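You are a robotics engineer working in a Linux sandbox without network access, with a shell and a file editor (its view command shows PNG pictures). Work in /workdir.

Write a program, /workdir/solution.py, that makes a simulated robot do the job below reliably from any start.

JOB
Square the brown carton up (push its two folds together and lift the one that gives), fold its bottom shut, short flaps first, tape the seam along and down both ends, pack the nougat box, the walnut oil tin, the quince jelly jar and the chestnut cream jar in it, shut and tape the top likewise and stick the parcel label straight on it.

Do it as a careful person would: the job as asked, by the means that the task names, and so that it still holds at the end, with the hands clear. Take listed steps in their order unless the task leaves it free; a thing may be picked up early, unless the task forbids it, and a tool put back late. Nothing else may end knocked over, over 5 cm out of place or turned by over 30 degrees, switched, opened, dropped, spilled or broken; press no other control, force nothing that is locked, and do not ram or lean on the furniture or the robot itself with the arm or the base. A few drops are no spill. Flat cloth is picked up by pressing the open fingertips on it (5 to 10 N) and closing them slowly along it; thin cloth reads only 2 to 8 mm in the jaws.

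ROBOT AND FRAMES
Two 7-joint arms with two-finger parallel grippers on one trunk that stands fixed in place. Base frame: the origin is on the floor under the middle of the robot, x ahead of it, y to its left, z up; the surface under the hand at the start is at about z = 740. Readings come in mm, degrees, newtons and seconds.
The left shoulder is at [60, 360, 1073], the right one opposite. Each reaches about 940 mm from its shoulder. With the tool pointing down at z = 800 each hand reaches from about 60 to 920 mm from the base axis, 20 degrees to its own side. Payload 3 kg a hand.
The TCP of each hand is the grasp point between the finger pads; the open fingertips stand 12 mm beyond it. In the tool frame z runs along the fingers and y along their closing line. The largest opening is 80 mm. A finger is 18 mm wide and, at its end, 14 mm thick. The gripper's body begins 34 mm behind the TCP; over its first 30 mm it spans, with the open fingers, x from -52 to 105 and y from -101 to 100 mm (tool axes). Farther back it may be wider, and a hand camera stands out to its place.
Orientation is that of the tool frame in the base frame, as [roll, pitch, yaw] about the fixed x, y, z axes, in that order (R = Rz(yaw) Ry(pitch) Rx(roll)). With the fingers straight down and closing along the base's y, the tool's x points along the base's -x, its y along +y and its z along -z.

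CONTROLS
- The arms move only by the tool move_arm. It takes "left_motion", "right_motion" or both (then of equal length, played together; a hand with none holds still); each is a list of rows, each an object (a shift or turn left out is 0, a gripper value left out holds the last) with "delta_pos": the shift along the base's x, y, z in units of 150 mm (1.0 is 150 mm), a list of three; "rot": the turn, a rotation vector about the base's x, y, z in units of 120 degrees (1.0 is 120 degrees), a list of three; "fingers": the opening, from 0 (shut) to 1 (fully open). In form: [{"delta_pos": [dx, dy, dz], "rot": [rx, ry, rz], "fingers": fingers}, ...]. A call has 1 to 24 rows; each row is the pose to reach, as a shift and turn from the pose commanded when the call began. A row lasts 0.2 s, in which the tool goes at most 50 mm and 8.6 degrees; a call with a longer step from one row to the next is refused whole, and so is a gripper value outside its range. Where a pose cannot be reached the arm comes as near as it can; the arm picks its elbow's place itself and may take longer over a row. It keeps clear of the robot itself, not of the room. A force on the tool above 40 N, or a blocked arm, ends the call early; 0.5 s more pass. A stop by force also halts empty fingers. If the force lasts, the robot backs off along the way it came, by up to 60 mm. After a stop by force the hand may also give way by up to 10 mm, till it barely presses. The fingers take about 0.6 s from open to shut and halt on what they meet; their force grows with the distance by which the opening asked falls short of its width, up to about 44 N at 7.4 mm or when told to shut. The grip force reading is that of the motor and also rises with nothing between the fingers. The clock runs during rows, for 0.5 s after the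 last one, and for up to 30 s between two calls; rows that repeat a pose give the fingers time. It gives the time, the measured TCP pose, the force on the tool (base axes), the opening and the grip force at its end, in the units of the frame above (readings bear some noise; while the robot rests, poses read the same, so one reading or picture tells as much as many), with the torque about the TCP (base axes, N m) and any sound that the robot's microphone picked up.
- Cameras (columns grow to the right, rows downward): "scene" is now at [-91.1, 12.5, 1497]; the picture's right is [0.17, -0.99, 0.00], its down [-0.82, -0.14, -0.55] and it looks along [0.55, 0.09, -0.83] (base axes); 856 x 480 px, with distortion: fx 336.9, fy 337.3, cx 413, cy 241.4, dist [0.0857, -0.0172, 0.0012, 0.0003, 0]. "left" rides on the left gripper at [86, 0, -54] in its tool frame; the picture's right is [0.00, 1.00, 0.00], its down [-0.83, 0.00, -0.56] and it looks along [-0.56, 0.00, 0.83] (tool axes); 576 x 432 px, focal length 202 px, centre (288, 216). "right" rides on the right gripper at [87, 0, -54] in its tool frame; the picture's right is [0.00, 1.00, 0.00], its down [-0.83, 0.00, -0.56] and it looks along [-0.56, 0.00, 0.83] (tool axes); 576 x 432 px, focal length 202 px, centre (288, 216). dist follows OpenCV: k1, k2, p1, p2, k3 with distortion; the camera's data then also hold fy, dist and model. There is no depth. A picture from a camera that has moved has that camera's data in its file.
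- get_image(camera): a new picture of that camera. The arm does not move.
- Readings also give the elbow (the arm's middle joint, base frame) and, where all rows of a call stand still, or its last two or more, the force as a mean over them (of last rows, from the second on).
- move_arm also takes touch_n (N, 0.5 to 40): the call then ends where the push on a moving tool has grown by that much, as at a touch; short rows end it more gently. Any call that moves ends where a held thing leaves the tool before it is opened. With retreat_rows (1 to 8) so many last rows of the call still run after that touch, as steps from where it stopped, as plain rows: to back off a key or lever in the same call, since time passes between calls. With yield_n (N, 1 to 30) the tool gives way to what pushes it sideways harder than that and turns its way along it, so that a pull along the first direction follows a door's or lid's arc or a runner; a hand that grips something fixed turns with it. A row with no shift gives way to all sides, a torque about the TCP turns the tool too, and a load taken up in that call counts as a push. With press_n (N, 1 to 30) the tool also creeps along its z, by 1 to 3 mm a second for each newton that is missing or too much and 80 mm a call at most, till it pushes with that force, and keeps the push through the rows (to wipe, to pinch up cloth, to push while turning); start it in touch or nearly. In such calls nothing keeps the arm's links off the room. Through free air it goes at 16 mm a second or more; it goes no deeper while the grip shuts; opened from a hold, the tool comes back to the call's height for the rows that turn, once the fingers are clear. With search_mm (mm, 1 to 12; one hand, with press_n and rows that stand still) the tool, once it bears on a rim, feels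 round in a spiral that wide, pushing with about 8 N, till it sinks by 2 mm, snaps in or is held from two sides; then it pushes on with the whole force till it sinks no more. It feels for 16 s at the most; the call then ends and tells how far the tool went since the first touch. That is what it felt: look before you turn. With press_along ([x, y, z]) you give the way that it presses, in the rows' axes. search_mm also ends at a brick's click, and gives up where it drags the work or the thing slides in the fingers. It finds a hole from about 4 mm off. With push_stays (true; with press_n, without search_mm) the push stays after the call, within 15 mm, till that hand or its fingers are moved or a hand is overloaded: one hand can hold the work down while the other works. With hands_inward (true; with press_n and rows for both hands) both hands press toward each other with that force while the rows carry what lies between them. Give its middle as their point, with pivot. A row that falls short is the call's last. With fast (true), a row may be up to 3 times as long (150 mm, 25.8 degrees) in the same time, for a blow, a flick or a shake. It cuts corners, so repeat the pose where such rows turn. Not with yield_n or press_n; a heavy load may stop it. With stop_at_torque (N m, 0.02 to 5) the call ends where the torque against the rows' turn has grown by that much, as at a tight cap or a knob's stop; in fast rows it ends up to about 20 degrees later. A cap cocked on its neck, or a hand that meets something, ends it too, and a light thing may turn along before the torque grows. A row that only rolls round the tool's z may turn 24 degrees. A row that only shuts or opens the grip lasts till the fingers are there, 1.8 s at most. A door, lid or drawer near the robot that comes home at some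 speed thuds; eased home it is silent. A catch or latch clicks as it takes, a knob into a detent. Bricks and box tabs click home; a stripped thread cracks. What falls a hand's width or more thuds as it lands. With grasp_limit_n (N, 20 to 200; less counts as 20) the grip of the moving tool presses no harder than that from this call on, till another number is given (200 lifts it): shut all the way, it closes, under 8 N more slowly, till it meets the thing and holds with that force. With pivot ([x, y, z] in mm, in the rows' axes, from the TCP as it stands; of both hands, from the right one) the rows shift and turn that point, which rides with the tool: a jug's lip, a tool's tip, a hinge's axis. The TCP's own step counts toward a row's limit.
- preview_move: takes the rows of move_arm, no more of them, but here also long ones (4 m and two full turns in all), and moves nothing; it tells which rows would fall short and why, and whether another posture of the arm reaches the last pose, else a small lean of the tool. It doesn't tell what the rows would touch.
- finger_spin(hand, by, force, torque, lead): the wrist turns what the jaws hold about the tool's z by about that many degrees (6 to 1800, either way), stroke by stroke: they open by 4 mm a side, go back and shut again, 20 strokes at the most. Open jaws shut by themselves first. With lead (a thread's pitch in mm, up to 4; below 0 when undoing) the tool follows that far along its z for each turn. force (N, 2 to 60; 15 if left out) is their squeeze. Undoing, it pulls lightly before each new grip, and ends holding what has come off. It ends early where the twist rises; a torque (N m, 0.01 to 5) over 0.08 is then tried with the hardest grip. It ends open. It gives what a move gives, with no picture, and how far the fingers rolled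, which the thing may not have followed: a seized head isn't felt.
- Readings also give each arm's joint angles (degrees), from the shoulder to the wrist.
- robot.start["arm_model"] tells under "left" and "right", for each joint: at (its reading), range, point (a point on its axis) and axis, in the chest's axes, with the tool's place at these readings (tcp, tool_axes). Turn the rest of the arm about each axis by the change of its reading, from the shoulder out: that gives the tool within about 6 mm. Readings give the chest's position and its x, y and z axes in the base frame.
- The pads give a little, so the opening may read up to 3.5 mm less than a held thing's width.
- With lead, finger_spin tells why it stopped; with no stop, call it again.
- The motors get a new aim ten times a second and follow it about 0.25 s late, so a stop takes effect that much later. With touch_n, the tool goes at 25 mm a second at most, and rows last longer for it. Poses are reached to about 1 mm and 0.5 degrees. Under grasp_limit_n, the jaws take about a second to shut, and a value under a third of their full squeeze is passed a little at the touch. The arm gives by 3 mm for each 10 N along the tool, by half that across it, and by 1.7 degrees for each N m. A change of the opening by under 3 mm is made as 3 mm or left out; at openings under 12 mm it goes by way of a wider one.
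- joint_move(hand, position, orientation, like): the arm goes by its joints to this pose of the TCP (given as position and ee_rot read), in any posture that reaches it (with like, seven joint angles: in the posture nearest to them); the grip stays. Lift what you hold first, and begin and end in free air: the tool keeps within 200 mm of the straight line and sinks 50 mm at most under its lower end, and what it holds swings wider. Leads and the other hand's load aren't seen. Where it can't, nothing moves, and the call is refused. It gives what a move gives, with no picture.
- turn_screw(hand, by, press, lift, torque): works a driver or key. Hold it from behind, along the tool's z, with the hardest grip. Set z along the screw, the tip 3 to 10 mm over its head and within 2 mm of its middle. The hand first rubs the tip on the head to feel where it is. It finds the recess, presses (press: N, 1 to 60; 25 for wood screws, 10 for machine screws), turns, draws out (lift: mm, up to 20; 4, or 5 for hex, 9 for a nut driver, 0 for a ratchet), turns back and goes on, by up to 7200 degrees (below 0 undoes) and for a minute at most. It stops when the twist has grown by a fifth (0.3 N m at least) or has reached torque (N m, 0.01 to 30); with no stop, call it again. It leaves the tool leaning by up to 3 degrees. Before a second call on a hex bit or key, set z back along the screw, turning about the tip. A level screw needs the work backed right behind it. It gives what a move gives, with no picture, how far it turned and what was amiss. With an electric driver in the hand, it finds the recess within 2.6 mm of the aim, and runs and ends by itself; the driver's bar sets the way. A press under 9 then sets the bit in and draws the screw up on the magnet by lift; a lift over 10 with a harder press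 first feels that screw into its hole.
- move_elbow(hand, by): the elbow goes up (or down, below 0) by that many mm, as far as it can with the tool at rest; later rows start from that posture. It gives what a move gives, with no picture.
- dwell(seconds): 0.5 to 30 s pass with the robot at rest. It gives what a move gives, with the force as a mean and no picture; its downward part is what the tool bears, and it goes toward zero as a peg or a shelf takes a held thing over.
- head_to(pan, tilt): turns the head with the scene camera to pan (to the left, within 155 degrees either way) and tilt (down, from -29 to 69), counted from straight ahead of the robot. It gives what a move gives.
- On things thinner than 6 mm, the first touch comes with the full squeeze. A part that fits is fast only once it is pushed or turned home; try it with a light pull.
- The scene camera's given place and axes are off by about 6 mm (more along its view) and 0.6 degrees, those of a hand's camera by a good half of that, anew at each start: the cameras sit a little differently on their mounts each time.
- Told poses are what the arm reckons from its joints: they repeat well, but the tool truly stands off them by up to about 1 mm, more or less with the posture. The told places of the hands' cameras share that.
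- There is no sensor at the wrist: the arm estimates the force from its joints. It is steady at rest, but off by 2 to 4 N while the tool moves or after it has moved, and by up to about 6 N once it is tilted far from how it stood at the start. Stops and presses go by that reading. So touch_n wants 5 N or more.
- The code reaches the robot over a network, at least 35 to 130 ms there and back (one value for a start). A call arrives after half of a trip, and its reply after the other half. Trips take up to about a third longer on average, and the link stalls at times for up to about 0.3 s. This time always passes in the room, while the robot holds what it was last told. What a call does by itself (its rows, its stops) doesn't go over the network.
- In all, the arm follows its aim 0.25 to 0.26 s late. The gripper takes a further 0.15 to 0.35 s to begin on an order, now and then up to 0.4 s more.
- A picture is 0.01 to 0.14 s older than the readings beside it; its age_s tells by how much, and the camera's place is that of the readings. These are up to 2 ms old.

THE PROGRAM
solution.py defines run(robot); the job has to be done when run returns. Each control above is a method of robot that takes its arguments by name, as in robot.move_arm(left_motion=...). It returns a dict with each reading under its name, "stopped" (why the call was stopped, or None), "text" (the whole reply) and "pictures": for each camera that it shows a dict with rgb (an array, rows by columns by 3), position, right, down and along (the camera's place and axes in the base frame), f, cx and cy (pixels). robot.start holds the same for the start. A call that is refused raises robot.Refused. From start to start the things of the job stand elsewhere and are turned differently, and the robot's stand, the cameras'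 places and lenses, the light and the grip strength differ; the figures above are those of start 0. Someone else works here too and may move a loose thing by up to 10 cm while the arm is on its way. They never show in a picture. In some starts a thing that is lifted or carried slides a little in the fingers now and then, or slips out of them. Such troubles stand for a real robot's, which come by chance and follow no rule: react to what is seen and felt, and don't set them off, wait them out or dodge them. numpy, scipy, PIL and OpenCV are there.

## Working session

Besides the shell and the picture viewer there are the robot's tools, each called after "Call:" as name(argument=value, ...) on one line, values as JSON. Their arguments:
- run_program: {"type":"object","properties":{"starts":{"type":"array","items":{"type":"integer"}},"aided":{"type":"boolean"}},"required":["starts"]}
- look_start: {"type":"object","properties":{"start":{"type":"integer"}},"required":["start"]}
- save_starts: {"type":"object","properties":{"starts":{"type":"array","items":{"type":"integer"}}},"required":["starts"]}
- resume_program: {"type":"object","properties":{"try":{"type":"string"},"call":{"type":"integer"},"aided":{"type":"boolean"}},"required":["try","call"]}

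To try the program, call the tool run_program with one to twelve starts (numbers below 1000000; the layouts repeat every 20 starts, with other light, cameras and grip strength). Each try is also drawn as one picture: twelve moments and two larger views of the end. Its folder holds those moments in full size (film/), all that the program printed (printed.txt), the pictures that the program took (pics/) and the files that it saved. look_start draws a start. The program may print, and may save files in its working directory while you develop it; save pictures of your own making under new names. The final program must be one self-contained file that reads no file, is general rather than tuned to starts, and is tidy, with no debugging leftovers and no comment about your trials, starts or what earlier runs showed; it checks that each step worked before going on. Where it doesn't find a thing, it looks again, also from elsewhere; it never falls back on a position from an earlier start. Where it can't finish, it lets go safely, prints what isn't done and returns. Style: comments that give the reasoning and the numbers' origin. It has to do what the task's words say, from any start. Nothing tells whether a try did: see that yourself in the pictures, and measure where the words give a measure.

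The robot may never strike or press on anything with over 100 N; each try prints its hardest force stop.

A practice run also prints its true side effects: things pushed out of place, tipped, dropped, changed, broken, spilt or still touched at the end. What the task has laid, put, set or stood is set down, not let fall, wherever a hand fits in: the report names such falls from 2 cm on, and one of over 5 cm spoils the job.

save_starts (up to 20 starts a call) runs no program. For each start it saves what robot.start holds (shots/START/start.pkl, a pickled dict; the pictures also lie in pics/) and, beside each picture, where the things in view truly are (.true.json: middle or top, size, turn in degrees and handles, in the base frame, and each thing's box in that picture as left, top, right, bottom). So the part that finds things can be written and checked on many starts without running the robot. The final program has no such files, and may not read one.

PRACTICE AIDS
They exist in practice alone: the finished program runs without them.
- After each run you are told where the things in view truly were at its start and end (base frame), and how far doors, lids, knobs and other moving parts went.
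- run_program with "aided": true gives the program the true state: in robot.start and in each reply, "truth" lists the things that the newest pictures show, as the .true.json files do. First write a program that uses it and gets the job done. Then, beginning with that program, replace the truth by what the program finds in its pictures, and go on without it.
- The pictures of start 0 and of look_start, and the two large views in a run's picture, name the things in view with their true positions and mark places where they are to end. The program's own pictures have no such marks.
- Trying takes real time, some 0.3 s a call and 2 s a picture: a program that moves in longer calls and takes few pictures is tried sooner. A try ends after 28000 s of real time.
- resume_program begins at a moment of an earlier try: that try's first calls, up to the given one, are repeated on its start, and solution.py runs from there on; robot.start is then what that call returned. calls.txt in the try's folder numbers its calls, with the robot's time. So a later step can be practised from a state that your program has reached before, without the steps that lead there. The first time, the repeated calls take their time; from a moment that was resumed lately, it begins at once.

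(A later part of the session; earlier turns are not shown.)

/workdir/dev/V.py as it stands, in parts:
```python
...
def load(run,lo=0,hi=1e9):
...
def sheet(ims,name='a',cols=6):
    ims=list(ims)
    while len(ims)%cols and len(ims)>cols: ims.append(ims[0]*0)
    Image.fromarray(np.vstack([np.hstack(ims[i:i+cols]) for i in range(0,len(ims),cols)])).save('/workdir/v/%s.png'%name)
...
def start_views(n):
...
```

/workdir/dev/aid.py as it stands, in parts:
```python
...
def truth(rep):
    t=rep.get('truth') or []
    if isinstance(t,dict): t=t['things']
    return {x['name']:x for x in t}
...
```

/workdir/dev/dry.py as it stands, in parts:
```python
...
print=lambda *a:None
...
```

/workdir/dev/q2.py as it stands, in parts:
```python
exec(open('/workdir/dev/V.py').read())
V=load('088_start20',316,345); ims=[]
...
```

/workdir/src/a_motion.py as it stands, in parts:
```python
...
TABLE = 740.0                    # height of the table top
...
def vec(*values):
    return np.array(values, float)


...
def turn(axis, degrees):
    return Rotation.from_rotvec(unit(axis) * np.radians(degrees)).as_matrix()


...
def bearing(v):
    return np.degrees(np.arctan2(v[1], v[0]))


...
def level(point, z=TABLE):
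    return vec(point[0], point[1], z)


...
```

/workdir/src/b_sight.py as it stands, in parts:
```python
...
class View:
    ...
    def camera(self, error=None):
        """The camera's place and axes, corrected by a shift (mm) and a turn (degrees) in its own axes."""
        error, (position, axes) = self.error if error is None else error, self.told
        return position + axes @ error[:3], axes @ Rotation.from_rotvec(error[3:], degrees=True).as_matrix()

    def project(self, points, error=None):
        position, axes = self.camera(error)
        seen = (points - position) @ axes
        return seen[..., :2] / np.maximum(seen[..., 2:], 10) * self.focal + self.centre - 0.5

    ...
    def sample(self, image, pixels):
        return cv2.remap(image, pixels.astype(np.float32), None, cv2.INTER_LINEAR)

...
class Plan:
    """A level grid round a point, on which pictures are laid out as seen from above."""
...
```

```bash
cd /workdir && cat dev/V.py && cat dev/dry.py && python3 - <<'E'
import json,glob
for s in (0,1,2):
    f=sorted(glob.glob(f'shots/{s}/**/*scene*.true.json',recursive=True))[0]; t=json.load(open(f)); t=t['things'] if isinstance(t,dict) else t
    print(s,[(x['name'],[round(v) for v in x['centre'][:2]]) for x in t if 'carton' not in x['name']])
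E
```

```text
"""load the views of a run: views(run) -> list of (record, View)"""
import os,sys,glob,pickle
os.makedirs('/tmp/w',exist_ok=True); os.chdir('/tmp/w')
exec(open('/workdir/solution.py').read().split('\nRESUME=b')[0])
from PIL import Image
note=lambda *a:print(*a)
def load(run,lo=0,hi=1e9):
    d=sorted(glob.glob('/workdir/runs/%s*'%run))[0]; out=[]; f=open(d+'/views.pkl','rb'); pics=sorted(glob.glob(d+'/pics/*.png'),key=lambda p:int(os.path.basename(p).split('_')[0]))
    recs=[]
    while True:
        try: recs.append(pickle.load(f))
        except EOFError: break
    for r,p in zip(recs[::-1],pics[::-1]):
        if not lo<=r['n']<=hi: continue
        assert r['name'] in p,(r['n'],p)
        v=View(r['name'],dict(r['pic'],rgb=np.array(Image.open(p).convert('RGB'))),r['told'],r['error'])
        v.clear=np.unpackbits(r['clear'])[:v.clear.size].reshape(v.clear.shape).astype(np.float32); v.tones-=np.float32(r['tone']); v.n=r['n']; v.truth=pickle.loads(r['truth']); v.file=p
        out.append(v)
    return out[::-1]
def crop(v,p,r=40,k=4,colour=None,parts=None):
    c=v.project(np.array([p]))[0]; M=np.float32([[k,0,k*(r-c[0])],[0,k,k*(r-c[1])]])
    im=cv2.warpAffine(v.rgb,M,(2*r*k,2*r*k),flags=cv2.INTER_CUBIC).clip(0,255).astype(np.uint8)
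    for part in parts or []:
        q=v.project(part)*k+M[:,2]; cv2.polylines(im,[cv2.convexHull(np.int32(q))],True,(0,255,255),1)
    cv2.putText(im,'%s %s'%(getattr(v,'n',''),v.name),(2,12),0,.4,(255,255,255))
    if colour: im=np.vstack([im,np.repeat((cv2.warpAffine(v.mask(colour)*(.3+.7*v.clear),M,(2*r*k,2*r*k))*255).astype(np.uint8)[...,None],3,2)])
    return im
def sheet(ims,name='a',cols=6):
    ims=list(ims)
    while len(ims)%cols and len(ims)>cols: ims.append(ims[0]*0)
    Image.fromarray(np.vstack([np.hstack(ims[i:i+cols]) for i in range(0,len(ims),cols)])).save('/workdir/v/%s.png'%name)
import json
def start_views(n):
    s=pickle.load(open(f'/workdir/shots/{n}/start.pkl','rb')); T={}
    class R:
        start=s
        def dwell(r,**k): return s
        def get_image(r,camera): return s
    e=Eyes(Rig(R())); V=[_view(e,c) for c in CAMERAS]
    for f in glob.glob(f'/workdir/shots/{n}/pics/*.true.json'):
        t=json.load(open(f)); T.update({x['name']:x for x in (t['things'] if isinstance(t,dict) else t)})
    return e,V,T
"""kinematics-only stand-in for the robot: dry.py starts..."""
import sys,pickle,os,inspect,time
os.makedirs('/tmp/dry/%d'%os.getpid(),exist_ok=True); os.chdir('/tmp/dry/%d'%os.getpid())
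exec(open('/workdir/solution.py').read())
LAY=pickle.load(open('/workdir/dev/layouts.pkl','rb')); OUT=[]; S={}
def caller():
    return next((f.function for f in inspect.stack(0) if (f.function in Job.__dict__ or f.function=='bend') and f.function not in('take','best','carry')),'?')
def note(*a):
    if a[0]=='  plan':
        if len(a)<3 or a[2][0]<3: OUT.append('%s:%s %s'%(caller()+str(next(f.lineno for f in inspect.stack(0) if f.function==caller())),a[1][0],a[2][0] if len(a)>2 else 'NONE'))
    elif a[0]=='  stroke' and os.environ.get('WHY'): OUT.append(str(a[1:]))
    elif a[0]=='  best' and a[2]<5: OUT.append('%s:best%d=%d'%(caller(),a[1],a[2]))
    elif a[0]=='  best' and caller()=='stick_label': OUT.append('label ease %d'%a[2])
    elif a[0] in('  option','station','tape at','  aside','  slide','TROUBLE','GAVE UP','TROUBLE gun') or 'Trace' in str(a[0]) or 'Error' in str(a[0]): OUT.append(' '.join(str(x[:2].round()) if isinstance(x,np.ndarray) else str(x) for x in a[:3]))
print=lambda *a:None
def meet(s):
    S=[]
    for h in HANDS:
        P,ax,tool=(x[0] for x in s.arm[h].forward(s.q[h]))
        S.append(([(P[4]+ax[4]*8+ax[5]*6,122),(P[6]-tool[:,2]*16,69)],[(P[7]+tool@vec(23,k*132,-33),-11) for k in(-1,1)]+[(P[7]+tool@vec(90,0,-38),8)]))
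    (W1,H1),(W2,H2)=S
    return min(distance(a[0],b[0])-a[1]-b[1] for A,B in((W1,W2),(W1,H2),(H1,W2)) for a in A for b in B)
class Dry:
    class Refused(Exception): pass
    def __init__(s,n):
        s.start=pickle.load(open(f'/workdir/shots/{n}/start.pkl','rb'))
        s.arm={h:Arm(s.start,h,{}) for h in HANDS}; s.q={h:np.radians([s.start[h+'_joint angles']]) for h in HANDS}
        s.cmd={h:(np.array(s.start[h+'_position']),Rotation.from_euler('xyz',s.start[h+'_ee_rot'],degrees=True).as_matrix()) for h in HANDS}
        s.w={h:80 for h in HANDS}; s.hits={}; s.log=[]; s.swings=0
    def rep(s,text=''):
        r=dict(s.start,text=text,stopped=None)
        for h in HANDS:
            r[h+'_position']=list(s.cmd[h][0]); r[h+'_ee_rot']=list(Rotation.from_matrix(s.cmd[h][1]).as_euler('xyz',degrees=True)); r[h+'_joint angles']=list(np.degrees(s.q[h][0])); r[h+'_gripper_width']=s.w[h]; r[h+'_grasp_force']=20
        return r
    def move_arm(s,**kw):
        t=''
        first=dict(s.cmd)
        for i in range(24):
            for h,row in [(h,kw[h+'_motion'][i]) for h in HANDS if i<len(kw.get(h+'_motion',[]))]:
                p0,R0=first[h]
                s.cmd[h]=(p0+150*np.array(row.get('delta_pos',[0,0,0])),Rotation.from_rotvec(120*np.array(row.get('rot',[0,0,0.])),degrees=True).as_matrix()@R0)
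                s.q[h],miss=s.arm[h].solve(s.q[h],s.cmd[h],4)
                if miss[0]>2: t='%s out of reach in %s %s'%(h,[(f.function,f.lineno) for f in inspect.stack(0)[3:6]],np.degrees(s.q[h][0]).round())
                if os.environ.get('TRACE') and caller() in os.environ['TRACE'].split(','): s.log.append('%s %s %s %s %.0f'%(caller(),h[0],s.cmd[h][0].round(),np.degrees(s.q[h][0]).round(),miss[0]))
                if miss[0]>2 and s.log: sys.stdout.write('\n'.join(s.log[-int(os.environ.get('N',60))::3])+'\n'); os._exit(sys.stdout.flush() or 0)
                g=round(meet(s)); k=caller() if g<25 else 0
                if k: s.hits['ARMS '+k]=min(s.hits.get('ARMS '+k,99),g)
                if 'fingers' in row:
                    s.w[h]=80*row['fingers'] or 22*any(f.function=='take' for f in inspect.stack(0))
                if s.cmd[h][0][2]<1100:
                    P=hand_points(s.w[h])@s.cmd[h][1].T+s.cmd[h][0]
                    if os.environ.get('EXT') and 'job' in S and S['job'].station is not None:
                        Q=(P-S['job'].station)[P[:,2]<825]
                        if len(Q): E=S.setdefault('ext',{}).setdefault(caller(),[999,-999,999,-999]); E[:]=min(E[0],Q[:,0].min()),max(E[1],Q[:,0].max()),min(E[2],Q[:,1].min()),max(E[3],Q[:,1].max())
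                    for n,b in S['things'].items():
                        d=b.distance(P).min()
                        if d<2 and not(caller() in('stow','move_good','move_gun','set_gun_down','lay_strip','stick_label') and b.distance(s.cmd[h][0][None])[0]<80):
                            k=caller()+'/'+n[:4]; s.hits[k]=min(s.hits.get(k,9),round(d))
        return s.rep(t)
    def joint_move(s,hand,position,orientation,like):
        if s.w[hand]==22: OUT.append('loaded swing in '+caller())
        s.cmd[hand]=(np.array(position),Rotation.from_euler('xyz',orientation,degrees=True).as_matrix()); s.q[hand]=np.radians([like]); return s.rep()
    def __getattr__(s,k): return lambda **kw:s.rep()
def survey(e):
    L=S['L']; e.table=Block((0,0,0),(720,1400,2000)).put(L['table'],0); S['things']=e.things
    L.setdefault(LEAFLET,(L['table']+X*140,-90))
    for n in KINDS: e.things[n]=KINDS[n].body.put(*L[n])
    e.rig.park(*HANDS); return Carton(*L['flat'],lying=True,skew=2)
def carton(e,*g):
    e.overview(g[0].foot); return g[0]
Eyes.survey=survey; Eyes.carton=carton; Eyes.view=lambda e,n:namedtuple("V","name")(n); Eyes.spot=lambda *a,**k:True; Eyes.find=lambda e,n,v:e.things[n]; Eyes.gun_in_hand=lambda e,g:np.zeros(3)
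Eyes.taped=lambda e,views,*a:S['tape'][-1] if views is e.views else len(views)>0 or OUT.append('no glance at tab')
def wrapm(name,after):
    f=getattr(Job,name)
    def g(job,*a): r=f(job,*a); after(job,*a); return r
    g.__name__=name; setattr(Job,name,g)
wrapm('lay_strip',lambda j,c:S['tape'].update({1:1}))
wrapm('shift',lambda j,c,f,y:y<-180 and j.expected[0].yaw>c.yaw and S['tape'].update({1:S['tape'][-1],-1:S['tape'][1]}))
wrapm('tape',lambda j:S['tape'].update({1:0,-1:0}))
wrapm('stick_label',lambda j,c:S.update(label=1))
wrapm('set_gun_down',lambda j,p,g:g is CARRY_GRIP and OUT.append('gun %s %.0f'%(j.things[GUN].foot[:2].round(),j.things[GUN].yaw)))
def why(rig,hand,rows,others):
    arm=rig.arms[hand]; q=arm.postures(rows[0],rig.joints(hand))
    if not len(q): return 'unreachable start %s'%rows[0][0]
    j,r,trail=arm.follow(q,rows,others); ease=np.minimum(j,r); k=ease.argmax(); T=trail[k]; prev=np.vstack([q[k],T[:-1]])
    terms={}
    for i,(p,o) in enumerate(zip(rows,others)):
        x=T[i:i+1]; m=np.degrees(np.minimum(x-arm.limits[:,0],arm.limits[:,1]-x))[0]; m[3]=min(m[3]+8,(np.degrees(x[0,3])-33)/2)
        e0=arm.ease(x,None)[1][0]; e1=arm.ease(x,o)[1][0]
        t={'j%d'%(m.argmin()+1):m.min(),'miss':40-20*arm.solve(prev[i:i+1],p,2)[1][0],'jump':55-np.degrees(np.abs(x-prev[i]).max())}
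        if e0<m.min()-.01: t['room']=e0
        if e1<min(e0,m.min())-.01: t['other']=e1
        n=min(t,key=t.get); terms[i]=(t[n],n)
    i=next(i for i in terms if terms[i][0]<=max(0,min(v[0] for v in terms.values()))+.01)
    return '%s %.0f row %d/%d at %s q %s'%(terms[i][1],ease[k],i,len(rows),rows[i][0].round(),np.degrees(T[i]).round())
_prep=Rig.prepare
def prep(rig,fingers=None,loaded=False,but=None,**ways):
    if os.environ.get('WHY'):
        rig.rise(*ways); rows=rig.rows_for(ways); C=rig.choices(rows,loaded)
        for h,p in C.items():
            if not p or p[0][0]<3: len([o for o in OUT if 'WHY' in o])<3 and OUT.append('\n   WHY %s %s %s\n'%(caller(),h,why(rig,h,rows[h],rig.arms['right'].obstacle(C['right'][0][2]) if h=='left' and len(C)>1 else rig.standing_by(h,len(rows[h])))))
    return _prep(rig,fingers,loaded,but,**ways)
Rig.prepare=prep
def feel(rig,hand,d,n,far): rig.slide(hand,d*far*.7); return far*.7
Rig.feel=feel
search=lambda *a:(np.zeros(3),0,S['label'] or a[3]==10)
save_job=lambda j,k:S.update(job=j); tr=gun_truth=good_truth=label_truth=lambda *a:None
for n in map(int,sys.argv[1:]):
    S.update(L=LAY[n],tape={1:0,-1:0},label=0,things={}); OUT.clear(); d=Dry(n); t=time.time(); run(d)
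    sys.stdout.write('%d (%.0fs): %s | HITS %s\n'%(n,time.time()-t,'; '.join(dict.fromkeys(OUT)),d.hits)); sys.stdout.flush()
    if os.environ.get('EXT'): sys.stdout.write(str({k:np.round(v) for k,v in S['ext'].items()})+'\n')
0 [('nougat box', [260, 105]), ('walnut oil tin', [510, 254]), ('quince jelly jar', [346, 102]), ('chestnut cream jar', [334, 205]), ('parcel label', [468, 135]), ('leaflet', [712, -142]), ('label feeder', [506, 142]), ('red tape gun', [402, -414])]
1 [('nougat box', [369, 122]), ('walnut oil tin', [412, -15]), ('quince jelly jar', [268, 227]), ('chestnut cream jar', [279, 25]), ('parcel label', [446, 129]), ('leaflet', [663, -262]), ('label feeder', [484, 137]), ('red tape gun', [401, -617])]
2 [('nougat box', [454, 354]), ('walnut oil tin', [437, 119]), ('quince jelly jar', [351, 124]), ('chestnut cream jar', [348, 247]), ('parcel label', [564, 139]), ('leaflet', [814, -179]), ('label feeder', [601, 149]), ('red tape gun', [475, -437])]
```

```bash
cd /workdir && dev/rs && cat > /tmp/o.py <<'E'
exec(open('/workdir/dev/V.py').read())
LAY=pickle.load(open('/workdir/dev/layouts.pkl','rb'))
ims=[]
for n in range(20):
    e,V,T=start_views(n); t=LAY[n]['table']
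    P=Plan(level(t),(380,720),5); im=V[0].sample(V[0].rgb,V[0].project(P.points))
    ims.append(np.ascontiguousarray(im[::-1,::-1].clip(0,255).astype(np.uint8))); cv2.putText(ims[-1],str(n),(2,12),0,.45,(255,0,0))
sheet(ims,cols=4)
E
python3 /tmp/o.py
```

```text
(no output)
```

View /workdir/v/a.png

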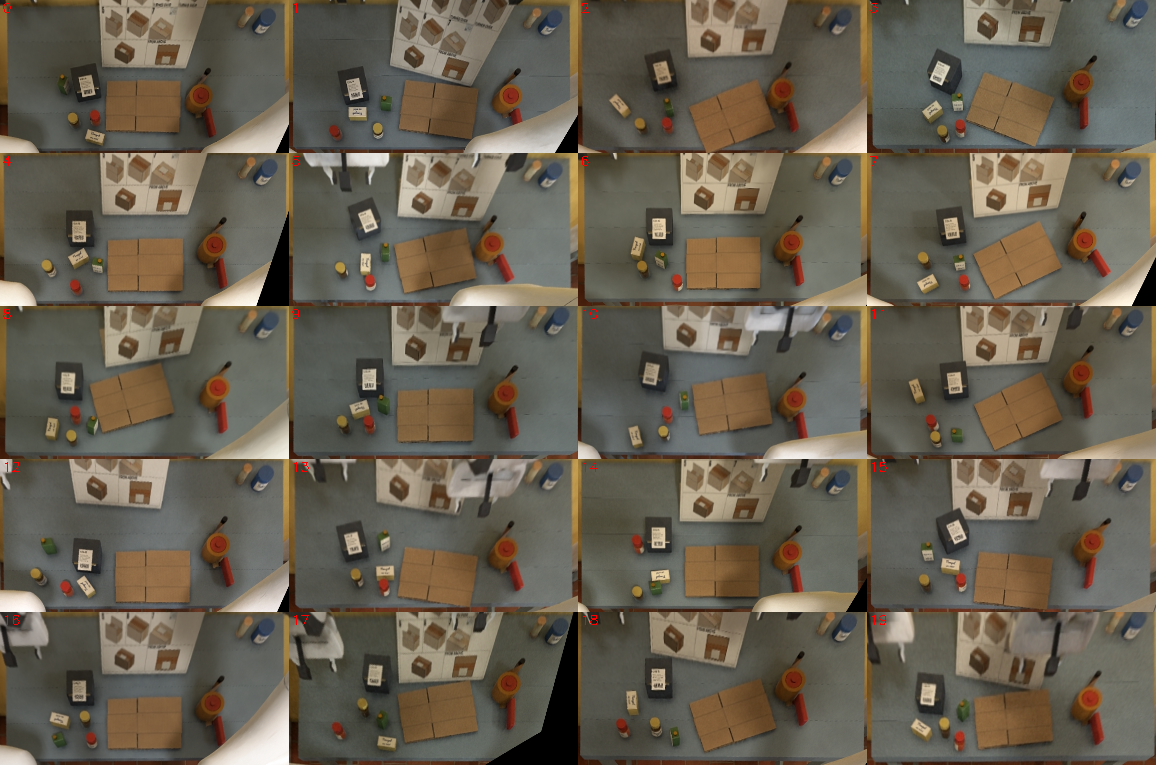

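```bash
cd /workdir && cat > /tmp/o.py <<'E'
exec(open('/workdir/dev/V.py').read())
V=load('088_start20')
V=[v for v in V if v.truth['red tape gun']['tilt']>90 and v.name!='left']
g=V[-1].truth['red tape gun']; print(g, len(V), [(v.n,v.name) for v in V][:12])
c=vec(*g['centre']); h=vec(*g['handles'][0]); yaw=g['yaw']; print(bearing(c-h))
ims=[]
for v in [V[0],V[1],V[-2],V[-1]]:
    pts=Plan(vec(0,0,0),(110,190),1).points
    P=level(c,TABLE+57)+(pts[...,[1,0,2]]*(1,-1,1))@turn(Z,yaw).T
    im=np.ascontiguousarray(v.sample(v.rgb,v.project(P)).clip(0,255).astype(np.uint8))
    t=v.sample(v.tones,v.project(P)); print(v.name,v.camera()[0],*[np.round(t[110-y,190+x]*100) for x,y in((37,-10),(0,0),(100,20),(130,40),(-80,17))])
    for x in range(-150,151,50): cv2.line(im,(190+x,0),(190+x,220),(255,255,0) if x==0 else (90,90,90),1)
    for y in range(-100,101,50): cv2.line(im,(0,110-y),(380,110-y),(255,255,0) if y==0 else (90,90,90),1)
    ims.append(im)
sheet(ims,cols=2)
E
python3 /tmp/o.py; grep -h "took tape\|gun in hand" runs/088_start27*/log.txt | head -5
```

```text
{'name': 'red tape gun', 'centre': [828.0, -544.0, 767.0], 'size': [307.0, 125.0, 58.0], 'yaw': -126.0, 'tilt': 176, 'foot_top_z': [727.0, 808.0], 'handles': [[896.0, -479.0, 761.0]]} 23 [(306, 'scene'), (310, 'right'), (320, 'right'), (326, 'scene'), (330, 'right'), (334, 'scene'), (338, 'right'), (350, 'scene'), (354, 'right'), (366, 'scene'), (370, 'right'), (382, 'scene')]
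-136.29216688624993
scene [ -83.8  -14.6 1485.7] [ 22. -38.   5.] [ 15. -44.  15.] [ 17. -32.  -4.] [ 27. -46. -42.] [ 25. -53.  -3.]
right [ 313.4 -476.7 1179.7] [ 16. -42.  16.] [ 16. -46.  20.] [ 14. -32.   4.] [ 19. -29. -31.] [  3.   5. -82.]
scene [ -83.8  -14.6 1485.7] [ 23. -38.   5.] [ 15. -43.  15.] [ 17. -31.  -2.] [ 27. -45. -39.] [ 24. -55.  -2.]
right [ 312.8 -465.4 1179.8] [ 16. -39.  13.] [ 15. -44.  15.] [ 15. -27.   6.] [ 24. -38. -40.] [ 23. -53. -15.]
  took tape gun 22.0 35.8 [-1. -0.  2.]
  took tape gun 22.0 36.1 [-3. -2.  2.]
    gun in hand: centre err [-0.4 -0.2  1. ] roller side err 1.1 [-3. -2. -5.]
    gun in hand: centre err [-0.5 -0.1  0.2] roller side err -0.8 [-0. -2.  3.]
  took tape gun 22.0 36.0 [-2. -1.  3.]
```

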